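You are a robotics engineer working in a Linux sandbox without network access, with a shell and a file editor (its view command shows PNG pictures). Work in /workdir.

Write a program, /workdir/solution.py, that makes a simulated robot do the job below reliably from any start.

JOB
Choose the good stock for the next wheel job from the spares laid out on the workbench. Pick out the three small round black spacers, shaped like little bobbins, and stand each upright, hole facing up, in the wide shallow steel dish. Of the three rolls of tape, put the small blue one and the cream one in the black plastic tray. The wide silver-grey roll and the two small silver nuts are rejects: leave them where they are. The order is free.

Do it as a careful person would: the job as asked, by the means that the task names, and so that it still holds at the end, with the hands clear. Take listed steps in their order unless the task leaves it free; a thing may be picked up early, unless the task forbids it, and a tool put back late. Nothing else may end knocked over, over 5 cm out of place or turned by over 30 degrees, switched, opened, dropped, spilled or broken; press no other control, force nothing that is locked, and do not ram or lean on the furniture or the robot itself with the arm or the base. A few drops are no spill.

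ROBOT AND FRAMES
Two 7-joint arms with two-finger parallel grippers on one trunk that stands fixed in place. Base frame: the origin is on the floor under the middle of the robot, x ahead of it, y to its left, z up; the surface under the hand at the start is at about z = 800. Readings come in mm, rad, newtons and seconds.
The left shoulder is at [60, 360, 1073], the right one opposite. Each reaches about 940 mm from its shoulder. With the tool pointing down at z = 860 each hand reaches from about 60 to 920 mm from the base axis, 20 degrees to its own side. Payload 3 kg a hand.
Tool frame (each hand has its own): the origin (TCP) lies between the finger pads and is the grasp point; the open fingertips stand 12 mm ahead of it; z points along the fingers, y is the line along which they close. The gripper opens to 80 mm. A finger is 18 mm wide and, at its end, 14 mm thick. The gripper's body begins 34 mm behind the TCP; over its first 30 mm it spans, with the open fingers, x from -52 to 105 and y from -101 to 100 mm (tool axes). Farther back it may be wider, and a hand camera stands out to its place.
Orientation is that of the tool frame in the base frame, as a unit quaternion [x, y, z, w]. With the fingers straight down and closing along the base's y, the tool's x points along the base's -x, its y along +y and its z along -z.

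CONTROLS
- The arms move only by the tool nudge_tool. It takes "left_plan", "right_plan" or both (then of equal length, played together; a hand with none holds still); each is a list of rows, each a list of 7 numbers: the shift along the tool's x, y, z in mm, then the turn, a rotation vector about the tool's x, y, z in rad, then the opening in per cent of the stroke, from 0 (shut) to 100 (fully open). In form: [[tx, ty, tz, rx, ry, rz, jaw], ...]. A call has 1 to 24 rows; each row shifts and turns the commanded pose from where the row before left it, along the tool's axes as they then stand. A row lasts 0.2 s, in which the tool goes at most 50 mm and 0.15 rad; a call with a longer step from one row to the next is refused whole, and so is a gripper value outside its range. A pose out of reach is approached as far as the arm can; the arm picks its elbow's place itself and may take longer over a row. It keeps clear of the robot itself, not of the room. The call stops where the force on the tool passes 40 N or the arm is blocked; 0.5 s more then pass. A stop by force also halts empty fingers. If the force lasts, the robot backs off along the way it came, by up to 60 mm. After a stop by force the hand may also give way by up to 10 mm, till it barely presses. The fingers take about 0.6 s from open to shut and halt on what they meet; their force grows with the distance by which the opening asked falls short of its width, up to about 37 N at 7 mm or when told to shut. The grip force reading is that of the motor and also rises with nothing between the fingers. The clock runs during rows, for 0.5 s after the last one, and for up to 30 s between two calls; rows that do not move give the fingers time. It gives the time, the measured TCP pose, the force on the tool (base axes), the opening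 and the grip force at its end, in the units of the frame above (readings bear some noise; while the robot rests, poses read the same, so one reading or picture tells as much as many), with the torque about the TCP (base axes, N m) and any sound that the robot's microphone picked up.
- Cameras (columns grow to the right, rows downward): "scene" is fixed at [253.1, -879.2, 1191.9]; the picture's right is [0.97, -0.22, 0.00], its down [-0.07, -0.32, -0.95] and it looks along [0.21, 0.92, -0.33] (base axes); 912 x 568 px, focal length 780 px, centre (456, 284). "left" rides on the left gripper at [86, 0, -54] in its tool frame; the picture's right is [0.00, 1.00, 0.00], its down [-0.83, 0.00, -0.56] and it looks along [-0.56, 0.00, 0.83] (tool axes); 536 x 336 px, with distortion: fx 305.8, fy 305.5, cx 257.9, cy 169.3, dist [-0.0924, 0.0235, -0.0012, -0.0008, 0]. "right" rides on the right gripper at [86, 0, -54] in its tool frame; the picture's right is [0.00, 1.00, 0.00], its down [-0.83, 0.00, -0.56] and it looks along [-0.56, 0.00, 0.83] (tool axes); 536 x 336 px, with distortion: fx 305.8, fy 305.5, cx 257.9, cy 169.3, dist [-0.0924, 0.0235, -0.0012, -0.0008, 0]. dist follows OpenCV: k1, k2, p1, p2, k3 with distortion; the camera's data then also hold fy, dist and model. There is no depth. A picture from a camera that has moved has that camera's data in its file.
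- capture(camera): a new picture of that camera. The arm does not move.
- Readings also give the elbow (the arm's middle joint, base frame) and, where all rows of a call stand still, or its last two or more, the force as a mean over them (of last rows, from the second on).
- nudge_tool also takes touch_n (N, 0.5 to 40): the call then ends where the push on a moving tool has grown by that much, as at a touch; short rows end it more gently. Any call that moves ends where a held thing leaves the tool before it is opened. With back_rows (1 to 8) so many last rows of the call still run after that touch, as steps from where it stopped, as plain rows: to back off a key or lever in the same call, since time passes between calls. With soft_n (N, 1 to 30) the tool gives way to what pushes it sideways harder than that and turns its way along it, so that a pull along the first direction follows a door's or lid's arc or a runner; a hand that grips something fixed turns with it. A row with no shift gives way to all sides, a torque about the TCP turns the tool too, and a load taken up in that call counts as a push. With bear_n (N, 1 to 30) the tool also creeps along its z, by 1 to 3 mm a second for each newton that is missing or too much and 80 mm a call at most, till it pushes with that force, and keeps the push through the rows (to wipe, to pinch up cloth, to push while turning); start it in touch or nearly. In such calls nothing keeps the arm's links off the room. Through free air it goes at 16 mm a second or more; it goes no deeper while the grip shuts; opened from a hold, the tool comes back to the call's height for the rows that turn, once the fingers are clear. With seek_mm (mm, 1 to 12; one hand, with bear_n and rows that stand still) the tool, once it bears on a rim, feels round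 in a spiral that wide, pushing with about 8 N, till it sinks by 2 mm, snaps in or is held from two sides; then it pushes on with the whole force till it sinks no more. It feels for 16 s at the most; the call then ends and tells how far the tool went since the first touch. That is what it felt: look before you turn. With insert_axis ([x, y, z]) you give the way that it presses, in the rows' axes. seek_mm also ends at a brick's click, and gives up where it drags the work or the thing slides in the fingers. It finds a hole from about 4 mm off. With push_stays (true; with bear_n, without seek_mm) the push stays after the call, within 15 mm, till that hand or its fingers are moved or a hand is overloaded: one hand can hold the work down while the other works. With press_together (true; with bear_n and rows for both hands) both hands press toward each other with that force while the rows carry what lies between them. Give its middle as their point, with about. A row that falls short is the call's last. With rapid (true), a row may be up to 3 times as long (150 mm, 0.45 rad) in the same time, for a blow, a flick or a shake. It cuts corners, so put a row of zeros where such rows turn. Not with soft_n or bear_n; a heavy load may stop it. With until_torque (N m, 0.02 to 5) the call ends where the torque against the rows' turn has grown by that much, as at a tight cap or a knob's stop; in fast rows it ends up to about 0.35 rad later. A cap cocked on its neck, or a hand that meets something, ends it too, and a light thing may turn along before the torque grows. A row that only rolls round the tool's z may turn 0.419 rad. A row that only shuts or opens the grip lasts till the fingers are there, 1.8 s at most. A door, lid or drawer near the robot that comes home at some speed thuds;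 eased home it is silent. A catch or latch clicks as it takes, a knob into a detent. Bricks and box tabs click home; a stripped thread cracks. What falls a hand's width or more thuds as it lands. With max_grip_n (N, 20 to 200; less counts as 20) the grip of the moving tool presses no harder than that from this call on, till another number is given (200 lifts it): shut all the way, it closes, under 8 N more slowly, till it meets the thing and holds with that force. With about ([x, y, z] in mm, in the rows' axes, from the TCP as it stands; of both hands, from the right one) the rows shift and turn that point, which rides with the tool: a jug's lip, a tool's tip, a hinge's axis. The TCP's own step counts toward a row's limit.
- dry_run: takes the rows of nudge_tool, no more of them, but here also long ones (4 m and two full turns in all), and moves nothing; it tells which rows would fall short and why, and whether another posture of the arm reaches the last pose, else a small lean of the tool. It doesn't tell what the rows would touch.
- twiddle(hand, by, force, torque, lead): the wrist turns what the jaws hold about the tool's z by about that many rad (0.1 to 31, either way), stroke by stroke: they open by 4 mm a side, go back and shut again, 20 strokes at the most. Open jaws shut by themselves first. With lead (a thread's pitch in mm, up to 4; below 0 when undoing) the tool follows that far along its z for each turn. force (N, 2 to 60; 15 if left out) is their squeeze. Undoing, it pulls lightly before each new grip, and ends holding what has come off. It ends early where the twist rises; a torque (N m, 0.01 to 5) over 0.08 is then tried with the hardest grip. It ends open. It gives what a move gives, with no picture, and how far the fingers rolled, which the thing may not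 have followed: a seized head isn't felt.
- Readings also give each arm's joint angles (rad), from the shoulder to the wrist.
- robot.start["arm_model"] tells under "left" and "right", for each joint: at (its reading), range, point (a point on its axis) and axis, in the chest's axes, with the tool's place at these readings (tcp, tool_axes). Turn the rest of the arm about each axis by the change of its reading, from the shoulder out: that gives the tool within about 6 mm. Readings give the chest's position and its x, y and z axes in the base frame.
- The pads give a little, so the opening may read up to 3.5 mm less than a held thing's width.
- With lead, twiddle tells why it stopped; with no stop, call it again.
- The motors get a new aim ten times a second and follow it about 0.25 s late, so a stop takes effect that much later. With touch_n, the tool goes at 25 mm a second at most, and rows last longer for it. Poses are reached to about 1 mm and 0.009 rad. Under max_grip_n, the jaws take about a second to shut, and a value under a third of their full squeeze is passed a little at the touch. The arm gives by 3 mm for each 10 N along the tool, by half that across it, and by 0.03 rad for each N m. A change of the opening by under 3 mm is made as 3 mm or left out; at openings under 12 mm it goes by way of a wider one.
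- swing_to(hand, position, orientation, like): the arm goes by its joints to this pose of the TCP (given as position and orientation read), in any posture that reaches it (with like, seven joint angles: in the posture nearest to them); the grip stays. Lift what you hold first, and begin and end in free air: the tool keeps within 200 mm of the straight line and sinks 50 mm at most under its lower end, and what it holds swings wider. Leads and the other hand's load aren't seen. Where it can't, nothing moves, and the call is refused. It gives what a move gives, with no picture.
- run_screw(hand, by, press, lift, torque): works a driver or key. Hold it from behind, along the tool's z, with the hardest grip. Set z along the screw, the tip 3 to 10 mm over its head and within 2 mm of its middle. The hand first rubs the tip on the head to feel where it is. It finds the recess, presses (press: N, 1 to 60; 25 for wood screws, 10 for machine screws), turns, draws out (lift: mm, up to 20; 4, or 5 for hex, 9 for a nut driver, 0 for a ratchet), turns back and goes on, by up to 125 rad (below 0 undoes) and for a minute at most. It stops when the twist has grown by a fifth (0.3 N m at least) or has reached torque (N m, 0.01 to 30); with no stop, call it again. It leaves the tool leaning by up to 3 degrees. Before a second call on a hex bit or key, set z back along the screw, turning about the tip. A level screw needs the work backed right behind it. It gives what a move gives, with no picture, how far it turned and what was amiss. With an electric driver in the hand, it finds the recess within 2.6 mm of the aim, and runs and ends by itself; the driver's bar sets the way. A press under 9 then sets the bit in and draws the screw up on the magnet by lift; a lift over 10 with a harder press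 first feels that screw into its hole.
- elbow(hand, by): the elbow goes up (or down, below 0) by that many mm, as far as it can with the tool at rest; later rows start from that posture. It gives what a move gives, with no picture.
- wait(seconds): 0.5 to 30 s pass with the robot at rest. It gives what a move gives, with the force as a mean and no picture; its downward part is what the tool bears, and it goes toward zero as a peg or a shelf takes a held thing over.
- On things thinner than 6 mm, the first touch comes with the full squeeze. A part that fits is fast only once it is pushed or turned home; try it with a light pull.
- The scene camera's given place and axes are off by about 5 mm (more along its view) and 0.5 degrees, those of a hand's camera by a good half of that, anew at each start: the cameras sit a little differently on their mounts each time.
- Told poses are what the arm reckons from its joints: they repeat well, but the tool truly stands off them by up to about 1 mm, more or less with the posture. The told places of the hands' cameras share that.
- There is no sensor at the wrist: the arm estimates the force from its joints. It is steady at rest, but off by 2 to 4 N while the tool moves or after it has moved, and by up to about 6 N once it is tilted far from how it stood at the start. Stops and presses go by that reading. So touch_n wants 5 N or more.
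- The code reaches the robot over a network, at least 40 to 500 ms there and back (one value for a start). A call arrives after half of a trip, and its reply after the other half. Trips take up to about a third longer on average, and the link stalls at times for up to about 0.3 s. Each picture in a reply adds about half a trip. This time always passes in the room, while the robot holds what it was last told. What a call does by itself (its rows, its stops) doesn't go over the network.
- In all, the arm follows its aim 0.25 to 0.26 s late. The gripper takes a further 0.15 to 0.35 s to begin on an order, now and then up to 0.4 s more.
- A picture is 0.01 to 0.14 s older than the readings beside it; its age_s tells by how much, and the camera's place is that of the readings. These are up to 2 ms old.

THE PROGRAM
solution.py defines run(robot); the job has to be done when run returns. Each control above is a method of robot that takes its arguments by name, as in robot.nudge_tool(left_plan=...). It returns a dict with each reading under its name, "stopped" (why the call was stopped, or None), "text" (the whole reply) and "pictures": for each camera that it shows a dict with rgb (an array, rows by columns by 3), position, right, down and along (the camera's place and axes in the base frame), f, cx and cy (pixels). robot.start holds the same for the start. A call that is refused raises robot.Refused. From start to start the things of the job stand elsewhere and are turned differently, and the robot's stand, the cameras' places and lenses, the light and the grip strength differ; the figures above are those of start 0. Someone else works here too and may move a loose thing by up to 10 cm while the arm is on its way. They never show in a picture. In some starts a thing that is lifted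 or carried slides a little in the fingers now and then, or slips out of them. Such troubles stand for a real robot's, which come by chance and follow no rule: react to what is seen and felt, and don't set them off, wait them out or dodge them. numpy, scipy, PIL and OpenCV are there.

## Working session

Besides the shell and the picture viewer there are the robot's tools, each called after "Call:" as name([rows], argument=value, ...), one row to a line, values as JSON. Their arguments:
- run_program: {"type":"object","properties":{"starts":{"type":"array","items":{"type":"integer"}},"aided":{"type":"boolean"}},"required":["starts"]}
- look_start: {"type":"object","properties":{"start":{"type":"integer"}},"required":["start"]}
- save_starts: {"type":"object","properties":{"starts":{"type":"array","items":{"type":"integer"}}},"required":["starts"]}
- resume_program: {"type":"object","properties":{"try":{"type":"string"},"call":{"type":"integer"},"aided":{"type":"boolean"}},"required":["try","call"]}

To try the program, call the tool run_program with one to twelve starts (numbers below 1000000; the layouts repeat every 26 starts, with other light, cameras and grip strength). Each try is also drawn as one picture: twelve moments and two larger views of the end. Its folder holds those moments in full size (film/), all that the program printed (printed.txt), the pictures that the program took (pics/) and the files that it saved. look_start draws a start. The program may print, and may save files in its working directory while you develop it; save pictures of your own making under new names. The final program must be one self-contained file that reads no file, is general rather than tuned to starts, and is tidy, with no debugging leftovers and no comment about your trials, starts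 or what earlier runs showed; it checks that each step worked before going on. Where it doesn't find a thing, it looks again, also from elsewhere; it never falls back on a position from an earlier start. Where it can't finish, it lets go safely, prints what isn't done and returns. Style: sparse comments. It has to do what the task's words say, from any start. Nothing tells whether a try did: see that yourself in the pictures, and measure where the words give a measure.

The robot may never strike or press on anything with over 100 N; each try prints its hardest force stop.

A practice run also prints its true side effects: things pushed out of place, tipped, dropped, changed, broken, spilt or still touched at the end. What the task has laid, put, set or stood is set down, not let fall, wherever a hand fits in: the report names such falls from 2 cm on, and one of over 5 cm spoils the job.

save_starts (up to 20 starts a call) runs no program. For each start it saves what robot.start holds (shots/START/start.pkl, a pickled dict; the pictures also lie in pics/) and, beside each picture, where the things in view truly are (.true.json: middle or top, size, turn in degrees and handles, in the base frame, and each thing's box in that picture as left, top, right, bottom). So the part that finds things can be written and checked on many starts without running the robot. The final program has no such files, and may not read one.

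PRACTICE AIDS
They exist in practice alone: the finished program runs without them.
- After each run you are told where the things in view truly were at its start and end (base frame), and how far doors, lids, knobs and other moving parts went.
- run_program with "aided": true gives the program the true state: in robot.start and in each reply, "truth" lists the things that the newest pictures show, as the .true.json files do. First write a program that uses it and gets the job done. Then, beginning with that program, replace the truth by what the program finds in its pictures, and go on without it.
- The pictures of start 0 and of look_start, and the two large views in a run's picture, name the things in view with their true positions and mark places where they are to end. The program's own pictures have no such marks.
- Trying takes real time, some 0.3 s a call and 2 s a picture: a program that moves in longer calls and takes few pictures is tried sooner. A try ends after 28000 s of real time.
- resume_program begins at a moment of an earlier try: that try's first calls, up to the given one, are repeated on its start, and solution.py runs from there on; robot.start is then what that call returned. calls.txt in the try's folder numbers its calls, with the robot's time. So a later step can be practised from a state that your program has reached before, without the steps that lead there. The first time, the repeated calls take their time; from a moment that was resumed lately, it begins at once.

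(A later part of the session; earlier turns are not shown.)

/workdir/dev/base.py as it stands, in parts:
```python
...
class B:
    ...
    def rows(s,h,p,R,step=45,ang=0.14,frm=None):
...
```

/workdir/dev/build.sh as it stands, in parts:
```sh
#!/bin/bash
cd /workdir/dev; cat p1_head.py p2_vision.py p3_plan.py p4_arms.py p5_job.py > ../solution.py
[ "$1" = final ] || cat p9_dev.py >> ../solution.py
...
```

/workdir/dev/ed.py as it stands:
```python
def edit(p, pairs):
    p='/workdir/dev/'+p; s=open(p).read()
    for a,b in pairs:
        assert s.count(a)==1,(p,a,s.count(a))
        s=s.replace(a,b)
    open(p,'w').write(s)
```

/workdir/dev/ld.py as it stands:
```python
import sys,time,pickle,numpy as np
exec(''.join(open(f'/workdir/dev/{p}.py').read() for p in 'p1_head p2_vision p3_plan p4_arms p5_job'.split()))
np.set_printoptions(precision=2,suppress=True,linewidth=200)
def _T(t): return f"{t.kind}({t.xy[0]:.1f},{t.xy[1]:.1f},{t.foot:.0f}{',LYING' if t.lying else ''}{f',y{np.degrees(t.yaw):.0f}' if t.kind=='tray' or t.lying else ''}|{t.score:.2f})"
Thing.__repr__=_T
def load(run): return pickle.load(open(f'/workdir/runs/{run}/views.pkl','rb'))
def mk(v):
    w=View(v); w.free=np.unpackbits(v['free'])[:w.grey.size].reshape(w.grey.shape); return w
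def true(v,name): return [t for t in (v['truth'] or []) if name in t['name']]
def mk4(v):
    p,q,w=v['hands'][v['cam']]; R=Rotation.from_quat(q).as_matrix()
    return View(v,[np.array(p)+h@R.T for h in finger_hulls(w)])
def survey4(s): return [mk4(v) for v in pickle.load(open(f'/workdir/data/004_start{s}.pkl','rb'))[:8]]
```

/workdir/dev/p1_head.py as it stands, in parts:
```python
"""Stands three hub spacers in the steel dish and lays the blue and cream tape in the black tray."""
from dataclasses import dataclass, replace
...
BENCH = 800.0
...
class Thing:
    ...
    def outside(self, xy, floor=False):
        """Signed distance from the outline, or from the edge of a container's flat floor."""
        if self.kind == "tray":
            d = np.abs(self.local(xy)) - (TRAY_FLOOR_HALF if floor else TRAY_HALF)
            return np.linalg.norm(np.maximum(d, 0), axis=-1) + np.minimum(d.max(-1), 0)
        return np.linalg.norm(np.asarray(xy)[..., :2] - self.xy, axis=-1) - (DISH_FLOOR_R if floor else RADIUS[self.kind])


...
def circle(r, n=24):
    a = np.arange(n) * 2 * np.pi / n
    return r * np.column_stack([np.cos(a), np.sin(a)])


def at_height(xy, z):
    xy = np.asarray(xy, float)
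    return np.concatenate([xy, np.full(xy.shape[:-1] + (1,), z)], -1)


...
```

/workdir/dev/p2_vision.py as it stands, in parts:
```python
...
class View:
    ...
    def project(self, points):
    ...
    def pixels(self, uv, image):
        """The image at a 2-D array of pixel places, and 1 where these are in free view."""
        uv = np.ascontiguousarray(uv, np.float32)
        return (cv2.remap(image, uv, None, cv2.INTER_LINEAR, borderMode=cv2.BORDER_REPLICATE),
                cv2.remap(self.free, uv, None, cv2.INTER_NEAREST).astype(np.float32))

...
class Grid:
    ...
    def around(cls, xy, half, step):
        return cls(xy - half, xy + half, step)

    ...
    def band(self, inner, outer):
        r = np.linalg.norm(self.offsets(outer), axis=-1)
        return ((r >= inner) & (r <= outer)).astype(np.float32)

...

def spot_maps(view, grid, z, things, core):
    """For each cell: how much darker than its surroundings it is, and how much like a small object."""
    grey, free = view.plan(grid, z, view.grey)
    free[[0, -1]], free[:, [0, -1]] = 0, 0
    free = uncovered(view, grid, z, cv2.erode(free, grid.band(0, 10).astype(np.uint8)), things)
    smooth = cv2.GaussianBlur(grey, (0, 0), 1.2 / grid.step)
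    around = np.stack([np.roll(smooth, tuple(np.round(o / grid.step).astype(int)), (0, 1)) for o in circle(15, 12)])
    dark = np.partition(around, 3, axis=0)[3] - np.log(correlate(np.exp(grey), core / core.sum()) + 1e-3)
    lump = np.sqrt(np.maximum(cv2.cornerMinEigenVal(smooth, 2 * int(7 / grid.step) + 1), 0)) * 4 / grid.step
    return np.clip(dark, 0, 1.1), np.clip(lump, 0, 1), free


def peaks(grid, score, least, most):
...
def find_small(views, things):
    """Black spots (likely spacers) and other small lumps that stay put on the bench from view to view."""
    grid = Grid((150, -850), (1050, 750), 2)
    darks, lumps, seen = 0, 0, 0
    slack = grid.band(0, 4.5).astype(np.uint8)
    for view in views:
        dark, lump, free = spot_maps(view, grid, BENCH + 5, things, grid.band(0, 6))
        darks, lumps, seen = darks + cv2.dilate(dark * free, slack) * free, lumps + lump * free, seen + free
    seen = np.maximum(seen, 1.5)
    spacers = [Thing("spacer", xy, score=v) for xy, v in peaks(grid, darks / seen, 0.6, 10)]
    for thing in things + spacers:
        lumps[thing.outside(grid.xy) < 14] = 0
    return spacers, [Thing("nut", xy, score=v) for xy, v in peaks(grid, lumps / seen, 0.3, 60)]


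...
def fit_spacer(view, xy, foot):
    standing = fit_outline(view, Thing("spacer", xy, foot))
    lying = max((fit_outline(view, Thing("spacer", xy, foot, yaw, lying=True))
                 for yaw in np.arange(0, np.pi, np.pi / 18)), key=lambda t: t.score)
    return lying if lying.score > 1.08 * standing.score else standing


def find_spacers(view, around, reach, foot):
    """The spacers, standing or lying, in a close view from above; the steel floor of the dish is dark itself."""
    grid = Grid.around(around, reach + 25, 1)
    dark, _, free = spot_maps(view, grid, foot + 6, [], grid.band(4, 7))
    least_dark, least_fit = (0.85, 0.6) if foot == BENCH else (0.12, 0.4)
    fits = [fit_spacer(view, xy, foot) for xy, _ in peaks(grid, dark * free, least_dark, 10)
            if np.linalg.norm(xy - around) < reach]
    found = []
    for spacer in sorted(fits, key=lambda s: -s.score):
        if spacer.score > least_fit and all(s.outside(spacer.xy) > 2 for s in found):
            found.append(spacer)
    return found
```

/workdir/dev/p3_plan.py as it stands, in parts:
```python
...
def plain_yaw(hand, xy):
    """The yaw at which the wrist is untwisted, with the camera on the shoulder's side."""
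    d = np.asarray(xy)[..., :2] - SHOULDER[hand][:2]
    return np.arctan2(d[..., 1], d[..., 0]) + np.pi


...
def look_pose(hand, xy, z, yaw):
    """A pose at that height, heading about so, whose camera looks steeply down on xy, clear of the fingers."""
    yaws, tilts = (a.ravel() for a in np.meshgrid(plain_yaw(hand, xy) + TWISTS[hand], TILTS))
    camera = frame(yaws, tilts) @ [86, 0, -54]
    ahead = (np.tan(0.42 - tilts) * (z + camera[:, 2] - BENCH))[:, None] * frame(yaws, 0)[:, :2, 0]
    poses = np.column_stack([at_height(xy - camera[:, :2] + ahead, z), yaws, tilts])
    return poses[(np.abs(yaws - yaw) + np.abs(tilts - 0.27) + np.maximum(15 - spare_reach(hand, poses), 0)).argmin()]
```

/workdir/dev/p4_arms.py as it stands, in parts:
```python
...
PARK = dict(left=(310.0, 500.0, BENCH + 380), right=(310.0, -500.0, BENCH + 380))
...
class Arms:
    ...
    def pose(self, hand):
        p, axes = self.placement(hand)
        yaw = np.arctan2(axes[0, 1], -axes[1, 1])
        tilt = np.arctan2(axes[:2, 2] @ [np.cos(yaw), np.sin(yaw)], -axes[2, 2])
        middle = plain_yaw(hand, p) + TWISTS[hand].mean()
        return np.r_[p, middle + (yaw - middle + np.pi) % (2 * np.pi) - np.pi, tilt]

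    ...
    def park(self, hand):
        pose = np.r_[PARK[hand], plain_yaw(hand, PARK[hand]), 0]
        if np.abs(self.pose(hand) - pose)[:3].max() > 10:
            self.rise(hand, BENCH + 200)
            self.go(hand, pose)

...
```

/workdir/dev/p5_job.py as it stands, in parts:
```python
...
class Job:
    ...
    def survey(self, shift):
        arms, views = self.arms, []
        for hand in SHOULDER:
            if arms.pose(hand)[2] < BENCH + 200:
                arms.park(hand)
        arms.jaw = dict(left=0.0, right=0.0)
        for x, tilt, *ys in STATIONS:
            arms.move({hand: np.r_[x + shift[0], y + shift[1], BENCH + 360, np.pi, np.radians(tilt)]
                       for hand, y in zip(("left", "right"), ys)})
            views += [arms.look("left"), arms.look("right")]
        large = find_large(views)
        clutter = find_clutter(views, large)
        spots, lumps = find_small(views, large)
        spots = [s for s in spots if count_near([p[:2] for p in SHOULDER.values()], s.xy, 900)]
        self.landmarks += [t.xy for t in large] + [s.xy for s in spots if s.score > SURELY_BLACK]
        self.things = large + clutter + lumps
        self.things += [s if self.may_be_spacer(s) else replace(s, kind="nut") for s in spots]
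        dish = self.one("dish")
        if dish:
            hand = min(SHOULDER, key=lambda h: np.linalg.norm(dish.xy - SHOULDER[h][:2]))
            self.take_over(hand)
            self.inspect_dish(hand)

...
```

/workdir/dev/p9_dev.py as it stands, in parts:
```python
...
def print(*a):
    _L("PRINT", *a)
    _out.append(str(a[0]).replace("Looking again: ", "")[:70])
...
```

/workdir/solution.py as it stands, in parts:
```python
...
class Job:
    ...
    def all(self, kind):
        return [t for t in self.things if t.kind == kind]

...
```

View /tmp/plot.png

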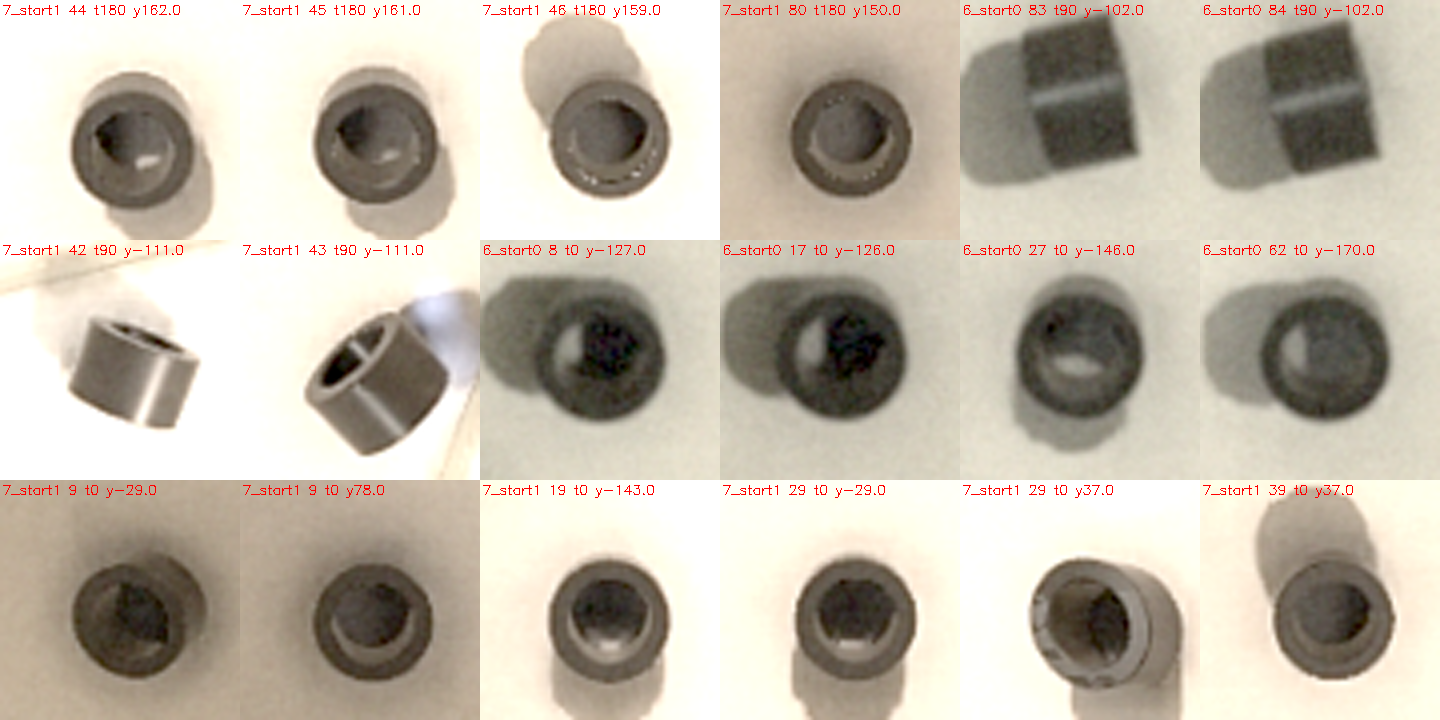

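```bash
cd /workdir && python3 - <<'E'
exec(open('/workdir/dev/ld.py').read())
from PIL import Image
ims=[]
for run in ('007_start3','007_start1','007_start0','007_start2'):
  for i,v in enumerate(load(run)):
    if v['tag']!='inspect_dish': continue
    S=[t for t in true(v,'hub spacer') if t['centre'][2]>815]
    if len(S)<2: continue
    w=mk(v); c=np.array(true(v,'parts dish')[0]['centre'][:2])
    g=Grid.around(c,85,1); dark,_,free=spot_maps(w,g,820,[],g.band(4,7))
    P=[(round(s,2),fit_spacer(w,p,814)) for p,s in peaks(g,dark*free,0.03,10) if np.linalg.norm(p-c)<60]
    print(run,i,[(t['centre'][:2],round(fit_spacer(w,np.array(t['centre'][:2]),814).score,2)) for t in S],'\n     ',P[:5])
    x,y=w.project(np.r_[c,814]).astype(int); im=np.pad(v['rgb'],((130,130),(130,130),(0,0)))[y:y+260,x:x+260]
    im=cv2.resize(np.uint8(255*(im/255)**.6),None,fx=1.5,fy=1.5); cv2.putText(im,f"{run} {i}",(2,14),0,.5,(255,0,0)); ims.append(im)
ims=ims[:12]
while len(ims)%4: ims.append(ims[0]*0)
Image.fromarray(np.vstack([np.hstack(ims[i:i+4]) for i in range(0,len(ims),4)])).save('/tmp/plot.png')
E
```

```text
007_start3 14 [([441.0, -392.0], 0.76), ([475.0, -418.0], 0.8)] 
      [(0.62, spacer(441.9,-394.3,814|0.76)), (0.1, spacer(475.6,-379.5,814|0.13))]
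007_start3 23 [([441.0, -392.0], 0.81), ([475.0, -418.0], 0.76)] 
      [(0.48, spacer(437.5,-390.3,814|0.81)), (0.11, spacer(471.8,-416.0,814|0.76)), (0.08, spacer(515.4,-396.2,814,LYING,y0|0.17))]
007_start3 34 [([441.0, -392.0], 0.81), ([475.0, -418.0], 0.75)] 
      [(0.52, spacer(437.5,-390.4,814|0.81)), (0.11, spacer(472.6,-416.4,814|0.74)), (0.09, spacer(515.7,-396.8,814,LYING,y0|0.15))]
007_start3 37 [([441.0, -392.0], 0.83), ([475.0, -418.0], 0.77), ([484.0, -376.0], 0.79)] 
      [(0.57, spacer(437.5,-391.3,814|0.82)), (0.46, spacer(481.5,-375.1,814|0.79)), (0.19, spacer(472.7,-417.6,814|0.77)), (0.11, spacer(515.6,-391.5,814,LYING,y110|0.15))]
007_start3 50 [([441.0, -392.0], 0.81), ([475.0, -418.0], 0.76), ([484.0, -376.0], 0.85)] 
      [(0.49, spacer(437.5,-390.3,814|0.81)), (0.44, spacer(481.3,-374.1,814|0.85)), (0.1, spacer(472.6,-416.4,814|0.75)), (0.09, spacer(515.9,-398.9,814,LYING,y0|0.18))]
007_start3 60 [([441.0, -392.0], 0.81), ([475.0, -418.0], 0.74), ([484.0, -376.0], 0.86)] 
      [(0.49, spacer(437.6,-390.3,814|0.81)), (0.44, spacer(481.5,-374.0,814|0.85)), (0.13, spacer(472.7,-416.3,814|0.73)), (0.1, spacer(515.7,-395.8,814,LYING,y0|0.17))]
007_start1 82 [([925.0, -312.0], 0.78), ([901.0, -332.0], 0.85)] 
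      [(0.58, spacer(900.4,-333.2,814|0.85)), (0.33, spacer(923.8,-313.5,814|0.78))]
007_start1 85 [([929.0, -357.0], 0.71), ([925.0, -312.0], 0.77), ([901.0, -332.0], 0.86)] 
      [(0.62, spacer(900.3,-333.3,814|0.86)), (0.6, spacer(927.7,-357.8,814|0.71)), (0.3, spacer(923.7,-313.6,814|0.76))]
007_start1 94 [([929.0, -357.0], 0.62), ([925.0, -312.0], 0.92), ([901.0, -332.0], 0.93)] 
      [(0.63, spacer(899.8,-331.3,814|0.93)), (0.47, spacer(923.5,-311.6,814|0.92)), (0.39, spacer(927.4,-355.7,814|0.62))]
007_start0 22 [([492.0, -343.0], 0.8), ([530.0, -317.0], 0.95)] 
      [(0.71, spacer(488.3,-343.3,814|0.80)), (0.6, spacer(527.7,-316.1,814|0.95)), (0.08, spacer(566.7,-340.3,814,LYING,y0|0.16)), (0.08, spacer(494.1,-339.9,814,LYING,y30|0.20))]
007_start0 25 [([528.0, -369.0], 0.79), ([492.0, -343.0], 0.9), ([530.0, -317.0], 0.91)] 
      [(0.89, spacer(527.1,-367.0,814|0.79)), (0.88, spacer(489.5,-340.8,814|0.90)), (0.76, spacer(529.0,-313.6,814|0.91)), (0.2, spacer(527.8,-358.9,814,LYING,y10|0.24))]
007_start0 38 [([528.0, -369.0], 0.7), ([492.0, -343.0], 0.79), ([530.0, -317.0], 0.94)] 
      [(0.68, spacer(488.3,-343.1,814|0.79)), (0.59, spacer(527.7,-316.0,814|0.94)), (0.46, spacer(526.1,-369.2,814|0.71))]
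007_start2 14 [([893.0, -451.0], 0.77), ([867.0, -429.0], 0.9)] 
      [(0.66, spacer(868.7,-427.6,814|0.90)), (0.62, spacer(894.7,-448.8,814|0.77))]
007_start2 17 [([893.0, -451.0], 0.76), ([867.0, -429.0], 0.91), ([897.0, -407.0], 0.69)] 
      [(0.71, spacer(897.9,-403.9,814|0.69)), (0.67, spacer(868.6,-427.5,814|0.91)), (0.64, spacer(894.6,-448.7,814|0.75))]
007_start2 30 [([893.0, -451.0], 0.83), ([867.0, -429.0], 0.81), ([897.0, -407.0], 0.83)] 
      [(0.62, spacer(867.8,-430.1,814|0.81)), (0.56, spacer(894.9,-451.8,814|0.83)), (0.53, spacer(898.5,-407.2,814|0.84))]
```

View /tmp/plot.png

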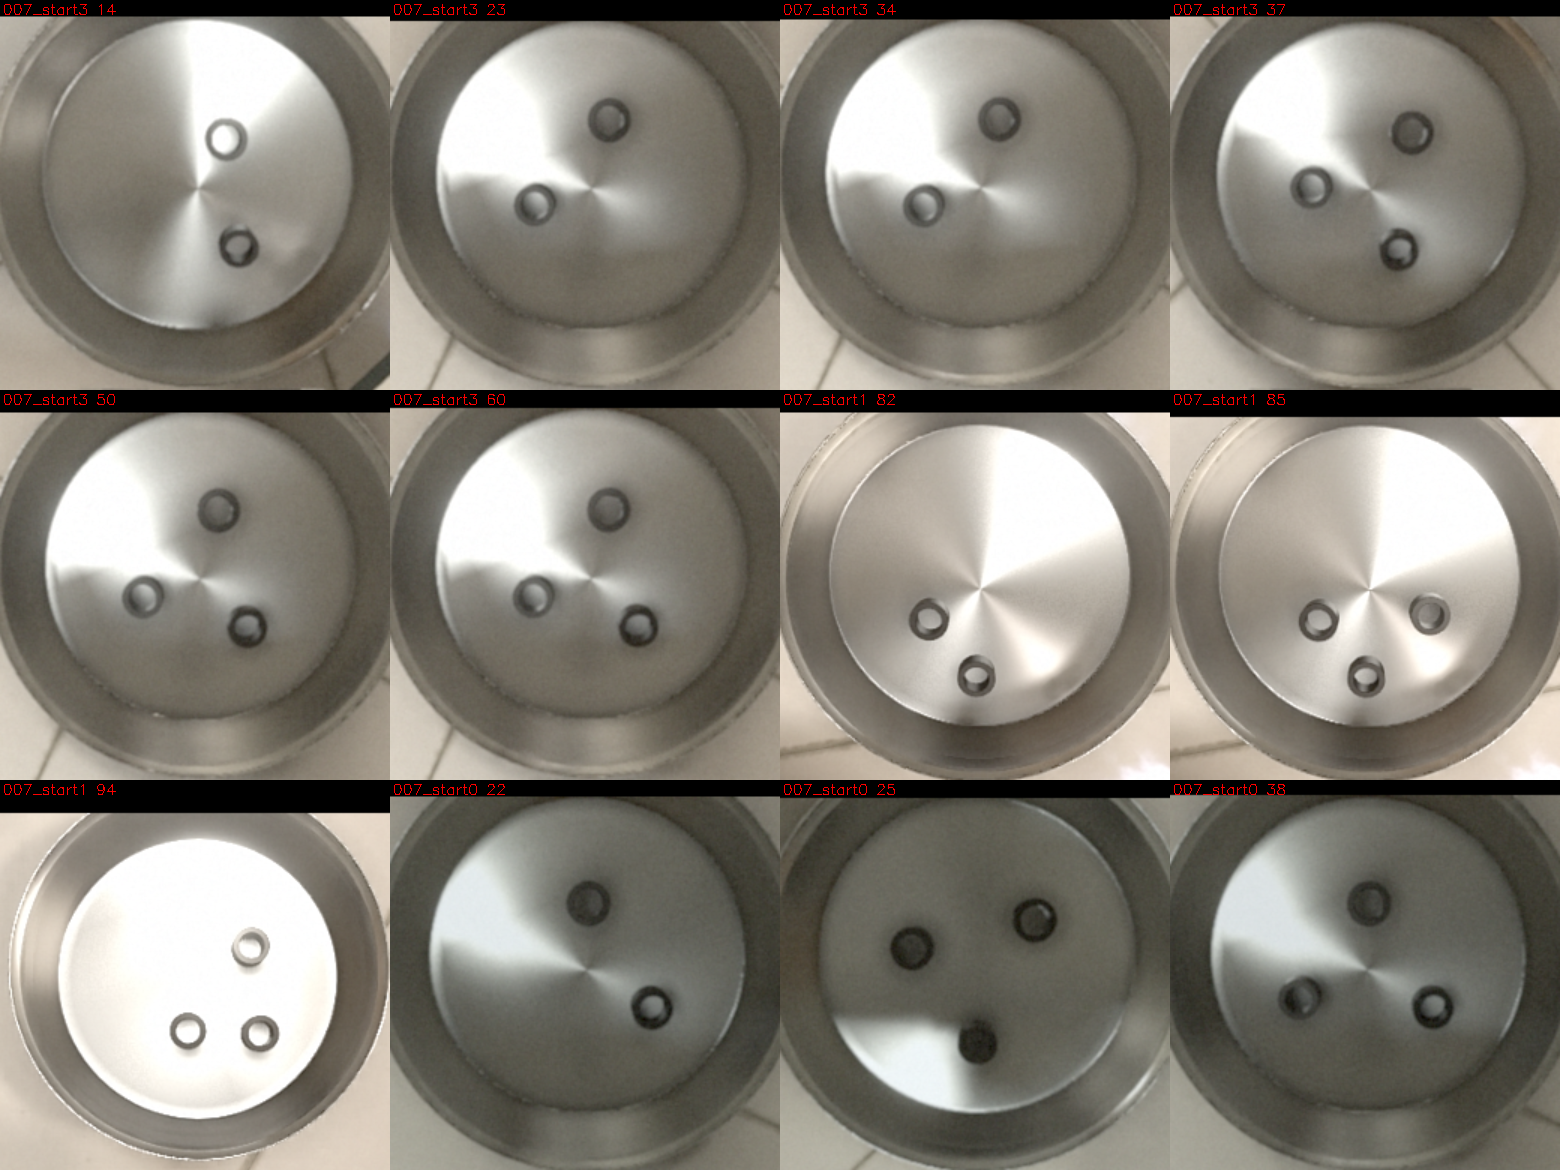

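```bash
cd /workdir && cat > dev/nutsp.py <<'E'
exec(open('/workdir/dev/ld.py').read())
from PIL import Image
ims=[];rows=[]
for run in sys.argv[1:]:
  for i,v in enumerate(load(run)):
    if v['tag']=='survey': continue
    w=mk(v)
    for t in true(v,'hub spacer')+true(v,'mm nut'):
        c=np.array(t['centre']); uv=w.project(c)
        if c[2]>809 or not(30<uv[0]<500 and 30<uv[1]<300) or not w.free[int(uv[1])+20,int(uv[0])] : continue
        ang=np.degrees(np.arctan2(np.linalg.norm((c-w.origin)[:2]),w.origin[2]-c[2]))
        if ang>(25 if 'hub' in t['name'] else 40): continue
        f=fit_spacer(w,c[:2],800); 
        pts=lambda rs,z: w.pixels(w.project(at_height(np.stack([f.xy+circle(r,24) for r in rs]),z)),w.grey)[0].ravel()
        out=np.median(pts([14,17],800)); ring=pts([5.5,6.5,7],808); al=pts([1,3,5,6.5],806)
        rows.append((t['name'][:3],run,i,round(ang),round(f.score,2),*np.round([out-np.median(ring),out-np.log(np.exp(ring).mean()),out-np.median(al),out-np.percentile(ring,80),np.exp(out)],2)))
        x,y=uv.astype(int); ims.append((t['name'][:3],cv2.resize(v['rgb'][y-30:y+30,x-30:x+30],None,fx=2,fy=2)))
for k in ('hub','spa'):
    R=[r for r in rows if r[0]==k]; A=np.array([r[4:] for r in R],float); print(k,len(R),'min',A.min(0),'max',A.max(0))
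    for r in sorted(R,key=lambda r:r[5]*(1 if k=='hub' else -1))[:5]: print('   ',*r)
ims=[c for t,c in sorted(ims,key=lambda a:a[0])]
while len(ims)%13: ims.append(ims[0]*0)
Image.fromarray(np.vstack([np.hstack(ims[i:i+13]) for i in range(0,len(ims),13)])).save('/tmp/plot.png')
E
python3 dev/nutsp.py 006_start0 007_start{0,1,2,3}; cat dev/base.py | head -40
```

```text
hub 34 min [ 0.74  1.36  1.11  1.08  0.62 65.07] max [  0.93   1.94   1.87   2.18   1.78 198.6 ]
    hub 007_start1 9 10 0.79 1.36 1.35 1.4 1.28 70.09
    hub 007_start2 12 8 0.89 1.36 1.33 1.7 1.24 65.07
    hub 007_start1 80 10 0.8 1.37 1.34 1.3 1.28 87.66
    hub 007_start1 83 10 0.74 1.37 1.35 1.09 1.25 84.52
    hub 007_start1 42 10 0.81 1.38 1.11 1.55 0.62 198.6
spa 9 min [ 0.26  0.23  0.31  0.48  0.14 80.78] max [  0.56   0.8    0.79   0.73   0.59 162.93]
    spa 006_start0 40 5 0.56 0.8 0.79 0.65 0.47 99.66
    spa 007_start3 38 22 0.51 0.69 0.68 0.73 0.59 144.06
    spa 007_start0 26 39 0.39 0.62 0.58 0.56 0.14 143.47
    spa 007_start0 9 38 0.4 0.59 0.56 0.62 0.49 115.98
    spa 007_start1 45 38 0.37 0.58 0.49 0.61 0.39 158.63
import numpy as np, pickle, time
from scipy.spatial.transform import Rotation as Rot
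def pose_R(yaw, tilt=0.0):
    # tool x along the horizontal direction yaw; tilt>0 swings the fingers toward it
    x=np.array([np.cos(yaw),np.sin(yaw),0]); z=np.array([0,0,-1.0]); y=np.cross(z,x)
    return np.column_stack([x*np.cos(tilt)-z*np.sin(tilt), y, z*np.cos(tilt)+x*np.sin(tilt)])
class B:
    def __init__(s,robot):
        s.r=robot; s.last=robot.start; s.jaw={'left':100,'right':100}; s.log=[]
    def pose(s,h):
        return np.array(s.last[h+'_position'],float), Rot.from_quat(s.last[h+'_orientation']).as_matrix()
    def rows(s,h,p,R,step=45,ang=0.14,frm=None):
        p0,R0=frm or s.pose(h)
        rv=Rot.from_matrix(R0.T@R).as_rotvec()
        n=int(max(1,np.ceil(np.linalg.norm(p-p0)/step),np.ceil(np.linalg.norm(rv)/ang)))
        out=[];Rc=R0
        for i in range(n):
            out.append([*map(float,Rc.T@(p-p0)/n),*map(float,rv/n),s.jaw[h]])
            Rc=Rc@Rot.from_rotvec(rv/n).as_matrix()
        return out
    def go(s,h,p,R,step=45,ang=.14,**kw):
        p=np.array(p,float)
        rows=s.rows(h,p,R,step,ang)
        for i in range(0,len(rows),24):
            t=time.time()
            s.last=s.r.nudge_tool(**{h+'_plan':rows[i:i+24]},**kw)
            if s.last['stopped']: print('STOP',s.last['stopped']); break
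        q,Q=s.pose(h)
        print(h,'go',p.round(1),'err',(q-p).round(1),round(Rot.from_matrix(Q.T@R).magnitude(),3),'F',s.last[h+'_force'],'q',s.last[h+'_joint angles'],'clk',s.last['clock'],list(s.last.get('pictures',{})))
    def grip(s,h,j,n=1,**kw):
        s.jaw[h]=j
        s.last=s.r.nudge_tool(**{h+'_plan':[[0,0,0,0,0,0,j]]*n},**kw)
        print(h,'grip',j,s.last[h+'_opening'],s.last[h+'_gripper_force'],s.last['stopped'],s.last['clock'])
    def snap(s,c,tag=''):
        r=s.r.capture(camera=c)
        d=dict(r['pictures'][c]); d['cam']=c; d['tag']=tag; d['truth']=r.get('truth')
        for h in ('left','right'):
            d.setdefault('hands',{})[h]=(s.last[h+'_position'],s.last[h+'_orientation'],s.last[h+'_opening'])
        s.log.append(d); return r
    def dump(s):
```

View /tmp/plot.png

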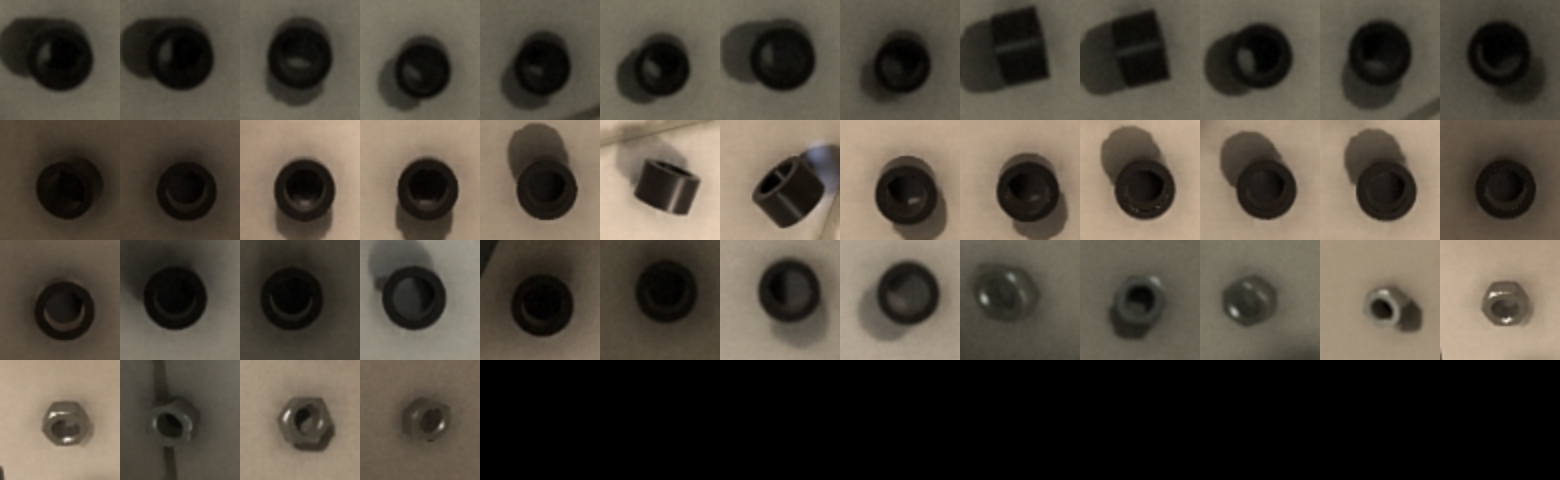

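```bash
cd /workdir && python3 - <<'E'
import pickle
s=pickle.load(open('shots/1/start.pkl','rb'))
for h in ('left','right'):
    m=s['arm_model'][h]
    print(h,{k:v for k,v in m.items() if k!='joints'})
    for j in m['joints']: print('  ',j)
exec(open('/workdir/dev/ed.py').read())
edit('p2_vision.py',[
('''    grid = Grid.around(around, reach + 25, 1)
    dark, _, free = spot_maps(view, grid, foot + 6, [], grid.band(4, 7))
    least_dark, least_fit = (0.85, 0.6) if foot == BENCH else (0.12, 0.4)
    fits = [fit_spacer(view, xy, foot) for xy, _ in peaks(grid, dark * free, least_dark, 10)
            if np.linalg.norm(xy - around) < reach]
    found = []
    for spacer in sorted(fits, key=lambda s: -s.score):
        if spacer.score > least_fit and all(s.outside(spacer.xy) > 2 for s in found):
            found.append(spacer)
    return found
''','''    grid = Grid.around(around, reach + 4, 1)

    def grey(offsets, xy=grid.xy):
        return view.pixels(view.project(at_height(xy + offsets, foot + 7)), view.grey)

    rimmed = 0
    for u in circle(1, 16):
        outer, free = grey(10 * u)
        rimmed = rimmed + free * np.tanh((outer - np.minimum(grey(6.7 * u)[0], grey(4.5 * u)[0])) / 0.6) / 16
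    rimmed[np.linalg.norm(grid.xy - around, axis=-1) > reach] = 0
    found = []
    for spacer in sorted((fit_spacer(view, xy, foot) for xy, _ in peaks(grid, rimmed, 0.2, 8)), key=lambda s: -s.score):
        surround, body = (np.median(grey(circle(r)[None], spacer.xy)[0]) for r in (15, 4 if spacer.lying else 6.5))
        black = spacer.score > 0.62 and surround - body > 1.02
        if (black if foot == BENCH else spacer.score > 0.42) and all(s.outside(spacer.xy) > 2 for s in found):
            found.append(spacer)
    return found
'''),
('''; the steel floor of the dish is dark itself."""''','''; on the bench only blackness tells them from nuts."""'''),
('def spot_maps(view, grid, z, things, core):','def spot_maps(view, grid, z, things):'),
('    dark = np.partition(around','    core = grid.band(0, 6)\n    dark = np.partition(around'),
('BENCH + 5, things, grid.band(0, 6))','BENCH + 5, things)'),
])
E
cat > dev/evs.py <<'E'
exec(open('/workdir/dev/ld.py').read())
bad=0;n=0;sc=[]
for run in sys.argv[1:]:
  for i,v in enumerate(load(run)):
    if not v['truth'] or v['tag'] not in ('inspect_dish','find_again','close_look'): continue
    w=mk(v); S=true(v,'hub spacer')
    if v['tag']=='inspect_dish':
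        c=np.array(true(v,'parts dish')[0]['centre'][:2]); jobs=[(c,60,814,[t for t in S if t['centre'][2]>815])]
    else:
        jobs=[(np.array(t['centre'][:2])+3,20,800,[t] if 'hub' in t['name'] else []) for t in S+true(v,'mm nut') if t['centre'][2]<809 and np.linalg.norm((t['centre']-w.origin)[:2])<55 and 25<w.project(np.array(t['centre']))[1]<215]
    for c,r,foot,T in jobs:
        F=find_spacers(w,c,r,foot); n+=1; sc+=[(foot,f.score) for f in F]
        if len(F)!=len(T) or any(not any(np.linalg.norm(f.xy-t['centre'][:2])<7 and f.lying==(45<t['tilt']<135) for f in F) for t in T):
            bad+=1; print(run,i,F,[(t['centre'],t['tilt']) for t in T])
print(bad,'bad of',n,[min(s for f,s in sc if f==k) for k in (800,814)])
E
python3 dev/evs.py 006_start0 007_start{0,1,2,3}
cat > dev/x_post.py <<'E'

def run(robot):
    a=Arms(robot); h='right'; out=open('log.txt','w')
    def show(t): print(t,np.round(a.pose(h),2),a.state[h+'_joint angles'],a.state[h+'_elbow'],file=out,flush=True)
    def go(p,n=1):
        s=a.pose(h); p=np.array(p,float)
        for k in range(1,n+1):
            try: a.go(h,s+(p-s)*k/n)
            except Trouble as e: print('  T',e,file=out)
            show(' ')
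    np.set_printoptions(suppress=True)
    show('start'); a.park('left')
    go([430,-100,1160,np.pi,.436]); go([430,-400,1160,np.pi,.436]); go([640,-400,1160,np.pi,.14]); go([640,-100,1160,np.pi,.14])
    print('dish',file=out); go(look_pose(h,np.array([936,-332.]),925,np.pi),3)
    print('look',file=out); go(look_pose(h,np.array([644,26.]),890,6.87),5)
    print('pick',file=out); go([644,26,816+40,6.87,.35])
    print('carry',file=out); go([900,-332,870,6.32,.35],3)
    print('dish',file=out); go(look_pose(h,np.array([936,-332.]),925,6.32))
    print('look',file=out); go(look_pose(h,np.array([837,-238.]),890,6.26))
    print('near',file=out); go(look_pose(h,np.array([423,113.]),890,4.23),5)
    print('carry',file=out); go([900,-332,870,6.32,.35],5)
    print('park',file=out); go([900,-332,1000,6.32,.35]); go(np.r_[PARK[h],plain_yaw(h,PARK[h]),0],4)
    print('near',file=out); go([450,-300,890,6.5,.35],4)
    print('far',file=out); go([900,-332,890,6.32,.35],4)
E
cat dev/p1_head.py dev/p2_vision.py dev/p3_plan.py dev/p4_arms.py dev/x_post.py > solution.py
```

```text
left {'at': [0.26232, -0.25237, 0.13003, 2.28882, 0.0363, 1.1034, 0.37088], 'range': [[-2.86234, 2.86234], [-1.72788, 1.72788], [-2.86234, 2.86234], [0.10472, 3.03687], [-2.86234, 2.86234], [-0.57596, 3.12414], [-3.64774, 2.07694]], 'point': [[60.0, 360.0, 0.0], [60.0, 360.0, 0.0], [-16.2, 380.5, 306.0], [57.5, 349.6, 326.4], [410.4, 208.7, 227.0], [410.4, 208.7, 227.0], [492.4, 176.7, 120.0]], 'axis': [[0.0, 0.0, -1.0], [0.2594, 0.9658, 0.0], [0.2412, -0.0648, -0.9683], [0.3785, 0.925, 0.0324], [-0.8317, 0.3245, 0.4506], [0.3635, 0.9316, 0.0], [0.0001, -0.0001, 1.0]], 'slides': [False, False, False, False, False, False, False], 'tcp': [492.4, 176.7, 20.0], 'tool_axes': [[-1.0, 0.0012, 0.0001], [0.0012, 1.0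, 0.0001], [-0.0001, 0.0001, -1.0]]}
007_start3 14 [spacer(441.9,-394.3,814|0.76)] [([441.0, -392.0, 819.0], 0), ([475.0, -418.0, 819.0], 0)]
007_start3 23 [spacer(437.5,-390.3,814|0.81)] [([441.0, -392.0, 819.0], 0), ([475.0, -418.0, 819.0], 0)]
007_start3 34 [spacer(437.5,-390.4,814|0.81)] [([441.0, -392.0, 819.0], 0), ([475.0, -418.0, 819.0], 0)]
007_start3 50 [spacer(481.3,-374.1,814|0.85), spacer(437.5,-390.3,814|0.81)] [([441.0, -392.0, 819.0], 0), ([475.0, -418.0, 819.0], 0), ([484.0, -376.0, 819.0], 0)]
4 bad of 62 [0.7530490159988403, 0.6188721656799316]Traceback (most recent call last):
  File "<stdin>", line 6, in <module>
KeyError: 'joints'
```

Call:
run_program(starts=[1], aided=true)

```text
start 1: the program ran to its end; ended at 112 s after 42 calls; force stops 0; side effects: none; picture: runs/008_start1/film.png
truly, at the start (base frame, mm): hub spacer middle [584.0, 90.0, 805.0], turned -29.0 degrees; dish top [937.0, -332.0, 814.0], turned -53.0 degrees; hub spacer middle [422.0, 110.0, 805.0], turned -143.0 degrees; hub spacer middle [627.0, 44.0, 805.0], turned 78.0 degrees; insulating tape middle [620.0, -297.0, 809.0], turned 133.0 degrees; tray top [868.0, 304.0, 804.0], turned -123.0 degrees; masking tape middle [398.0, -2.0, 812.0], turned -49.0 degrees; duct tape middle [533.0, -90.0, 824.0], turned 142.0 degrees; spare eight mm nut middle [644.0, 232.0, 803.0], turned 108.0 degrees; spare eight mm nut middle [718.0, 59.0, 803.0], turned -174.0 degrees; parts dish middle [937.0, -332.0, 821.0], turned -53.0 degrees
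truly, at the end (base frame, mm): hub spacer middle [584.0, 90.0, 805.0], turned -29.0 degrees; dish top [937.0, -332.0, 814.0], turned -53.0 degrees; hub spacer middle [422.0, 110.0, 805.0], turned -143.0 degrees; hub spacer middle [627.0, 44.0, 805.0], turned 78.0 degrees; insulating tape middle [620.0, -297.0, 809.0], turned 133.0 degrees; tray top [868.0, 304.0, 804.0], turned -123.0 degrees; masking tape middle [398.0, -2.0, 812.0], turned -49.0 degrees; duct tape middle [533.0, -90.0, 824.0], turned 142.0 degrees; spare eight mm nut middle [644.0, 232.0, 803.0], turned 108.0 degrees; spare eight mm nut middle [718.0, 59.0, 803.0], turned -174.0 degrees; parts dish middle [937.0, -332.0, 821.0], turned -53.0 degrees; wooden chock middle [1100.0, -314.0, 838.0], turned -58.0 degrees
```

```bash
cd /workdir && cat runs/008_start1/log.txt
```

```text
start [ 602.9  -224.2  1033.5     3.14    0.  ] [0.154, 0.075, 0.094, 2.077, -0.009, 0.991, 0.251] [163.0, -335.9, 1382.0]
  [ 429.9  -100.   1160.2     3.14    0.44] [0.279, -0.099, 0.22, 1.916, 0.23, 1.707, 0.482] [102.1, -329.1, 1394.9]
  [ 431.1  -400.3  1160.8     3.15    0.44] [0.037, -0.293, -0.105, 2.108, -0.061, 1.761, -0.063] [48.1, -369.1, 1399.0]
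  [ 640.6  -400.2  1160.      3.14    0.15] [0.033, 0.161, -0.106, 1.609, 0.002, 1.517, -0.073] [192.1, -364.1, 1371.9]
  [ 640.8   -99.8  1160.6     3.14    0.14] [0.323, 0.342, 0.101, 1.356, 0.023, 1.569, 0.419] [231.0, -293.9, 1343.0]
dish
  [ 723.7  -160.6  1082.8     3.91    0.26] [0.251, 0.691, 0.127, 0.997, -0.185, 1.696, -0.407] [313.1, -283.9, 1265.0]
  [ 806.4  -219.7  1003.4     4.67    0.4 ] [0.23, 0.923, 0.113, 0.838, -0.463, 1.531, -1.171] [351.0, -282.1, 1197.9]
  [ 889.2  -279.5   924.9     5.45    0.52] [0.094, 1.0, 0.134, 0.993, -0.681, 0.962, -1.81] [368.0, -319.9, 1175.1]
look
  [ 833.3  -223.5   917.7     5.73    0.47] [0.052, 0.78, 0.215, 1.417, -0.73, 0.719, -1.904] [337.9, -327.9, 1240.9]
  [ 776.6  -166.5   911.1     6.02    0.41] [0.007, 0.668, 0.318, 1.653, -0.74, 0.59, -2.082] [317.2, -332.2, 1272.0]
  [ 721.1  -110.3   903.8     6.3     0.36] [-0.038, 0.609, 0.435, 1.812, -0.731, 0.511, -2.276] [303.1, -333.9, 1288.9]
  [664.7  -53.8  897.     6.58   0.31] [-0.065, 0.585, 0.555, 1.911, -0.717, 0.497, -2.475] [295.1, -332.1, 1298.0]
  [608.1    2.7  890.     6.87   0.26] [-0.077, 0.599, 0.677, 1.962, -0.7, 0.527, -2.681] [294.9, -326.1, 1298.1]
pick
  [643.3   25.5  855.5    6.87   0.35] [0.037, 0.737, 0.559, 1.826, -0.824, 0.419, -2.597] [322.0, -306.9, 1260.2]
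carry
  [730.1  -93.6  860.7    6.68   0.35] [-0.131, 0.77, 0.541, 1.742, -0.75, 0.452, -2.691] [334.1, -353.1, 1250.2]
  [ 814.1  -213.    863.6     6.5     0.35] [-0.244, 0.883, 0.524, 1.518, -0.665, 0.546, -2.793] [351.0, -390.0, 1217.7]
  [ 899.7  -331.5   870.5     6.32    0.35] [-0.253, 1.108, 0.483, 1.047, -0.583, 0.742, -2.902] [375.1, -402.1, 1148.0]
dish
  [ 899.4  -332.8   925.3     6.31    0.26] [-0.218, 1.094, 0.508, 0.888, -0.525, 0.995, -2.958] [374.8, -388.9, 1154.2]
look
  [ 794.   -237.3   890.3     6.27    0.26] [-0.239, 0.771, 0.494, 1.574, -0.599, 0.677, -2.599] [334.0, -387.0, 1249.0]
near
  [ 723.3  -159.8   890.      5.86    0.26] [-0.026, 0.618, 0.382, 1.765, -0.632, 0.686, -1.979] [306.1, -336.1, 1285.8]
  [653.5  -82.2  890.4    5.45   0.26] [0.18, 0.55, 0.335, 1.826, -0.6, 0.813, -1.421] [283.1, -292.0, 1301.9]
  [583.    -4.3  889.6    5.05   0.26] [0.356, 0.545, 0.332, 1.805, -0.51, 0.965, -0.932] [266.9, -255.0, 1303.0]
  [513.2   72.6  889.9    4.64   0.26] [0.517, 0.583, 0.333, 1.721, -0.393, 1.101, -0.459] [253.7, -218.1, 1293.9]
  [443.1  151.1  890.3    4.24   0.26] [0.66, 0.654, 0.34, 1.593, -0.253, 1.199, -0.01] [244.0, -182.2, 1276.1]
carry
  [534.3   54.2  887.     4.65   0.28] [0.496, 0.599, 0.316, 1.7, -0.408, 1.115, -0.506] [260.8, -222.0, 1290.0]
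  [624.9  -42.5  881.4    5.07   0.3 ] [0.323, 0.592, 0.29, 1.744, -0.552, 0.974, -1.005] [282.0, -261.0, 1291.0]
  [ 717.4  -138.6   878.6     5.49    0.32] [0.131, 0.646, 0.278, 1.702, -0.663, 0.789, -1.531] [309.0, -305.1, 1278.0]
  [ 808.7  -235.4   874.      5.9     0.33] [-0.093, 0.801, 0.342, 1.511, -0.679, 0.661, -2.145] [341.9, -359.3, 1236.9]
  [ 900.3  -332.1   870.      6.32    0.35] [-0.26, 1.119, 0.501, 1.037, -0.602, 0.752, -2.894] [374.9, -403.0, 1145.9]
park
  [ 899.9  -331.8  1000.1     6.32    0.35] [-0.269, 0.962, 0.557, 0.988, -0.539, 0.96, -2.948] [359.8, -397.9, 1196.0]
  [ 752.6  -373.2  1044.9     5.4     0.26] [-0.33, 0.41, 0.412, 1.658, -0.44, 0.986, -1.997] [255.2, -391.9, 1332.9]
  [ 604.9  -416.7  1090.1     4.48    0.18] [-0.375, 0.003, 0.325, 2.012, -0.188, 1.164, -1.309] [144.0, -365.0, 1389.0]
  [ 457.9  -457.7  1134.4     3.55    0.09] [-0.513, -0.436, 0.255, 2.327, 0.054, 1.306, -0.712] [17.2, -312.0, 1392.9]
  [ 309.7  -500.1  1179.9     2.63    0.  ] [-0.75, -0.895, 0.161, 2.536, 0.127, 1.496, -0.152] [-74.1, -217.0, 1334.0]
near
  [ 345.3  -450.6  1107.5     3.6     0.08] [-0.447, -0.801, 0.147, 2.662, 0.042, 1.333, -0.819] [-88.0, -275.1, 1351.0]
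  [ 379.4  -400.   1035.1     4.57    0.18] [-0.18, -0.681, 0.138, 2.793, -0.099, 1.047, -1.452] [-70.9, -324.9, 1370.0]
  [ 415.2  -350.1   962.1     5.53    0.27] [0.019, -0.497, 0.049, 2.936, -0.326, 0.539, -2.053] [-19.1, -356.9, 1389.9]
  [ 450.5  -300.    890.3     6.51    0.34] [0.464, -0.113, -0.417, 2.932, -0.354, -0.03, -2.967] [109.9, -372.1, 1394.8]
far
  [ 562.6  -308.5   890.6     6.46    0.35] [0.586, 0.154, -0.396, 2.569, 0.56, 0.099, -3.66] [181.1, -317.9, 1374.1]
  [ 675.5  -316.8   890.2     6.41    0.35] [0.244, 0.377, -0.152, 2.21, 0.262, 0.218, -3.402] [249.0, -325.9, 1337.0]
  [ 787.   -323.3   890.6     6.37    0.35] [0.211, 0.637, -0.168, 1.761, 0.253, 0.407, -3.351] [311.1, -320.1, 1279.1]
  [ 900.   -332.5   889.8     6.32    0.35] [0.136, 1.021, -0.169, 1.068, 0.195, 0.717, -3.231] [371.0, -330.9, 1168.8]
```

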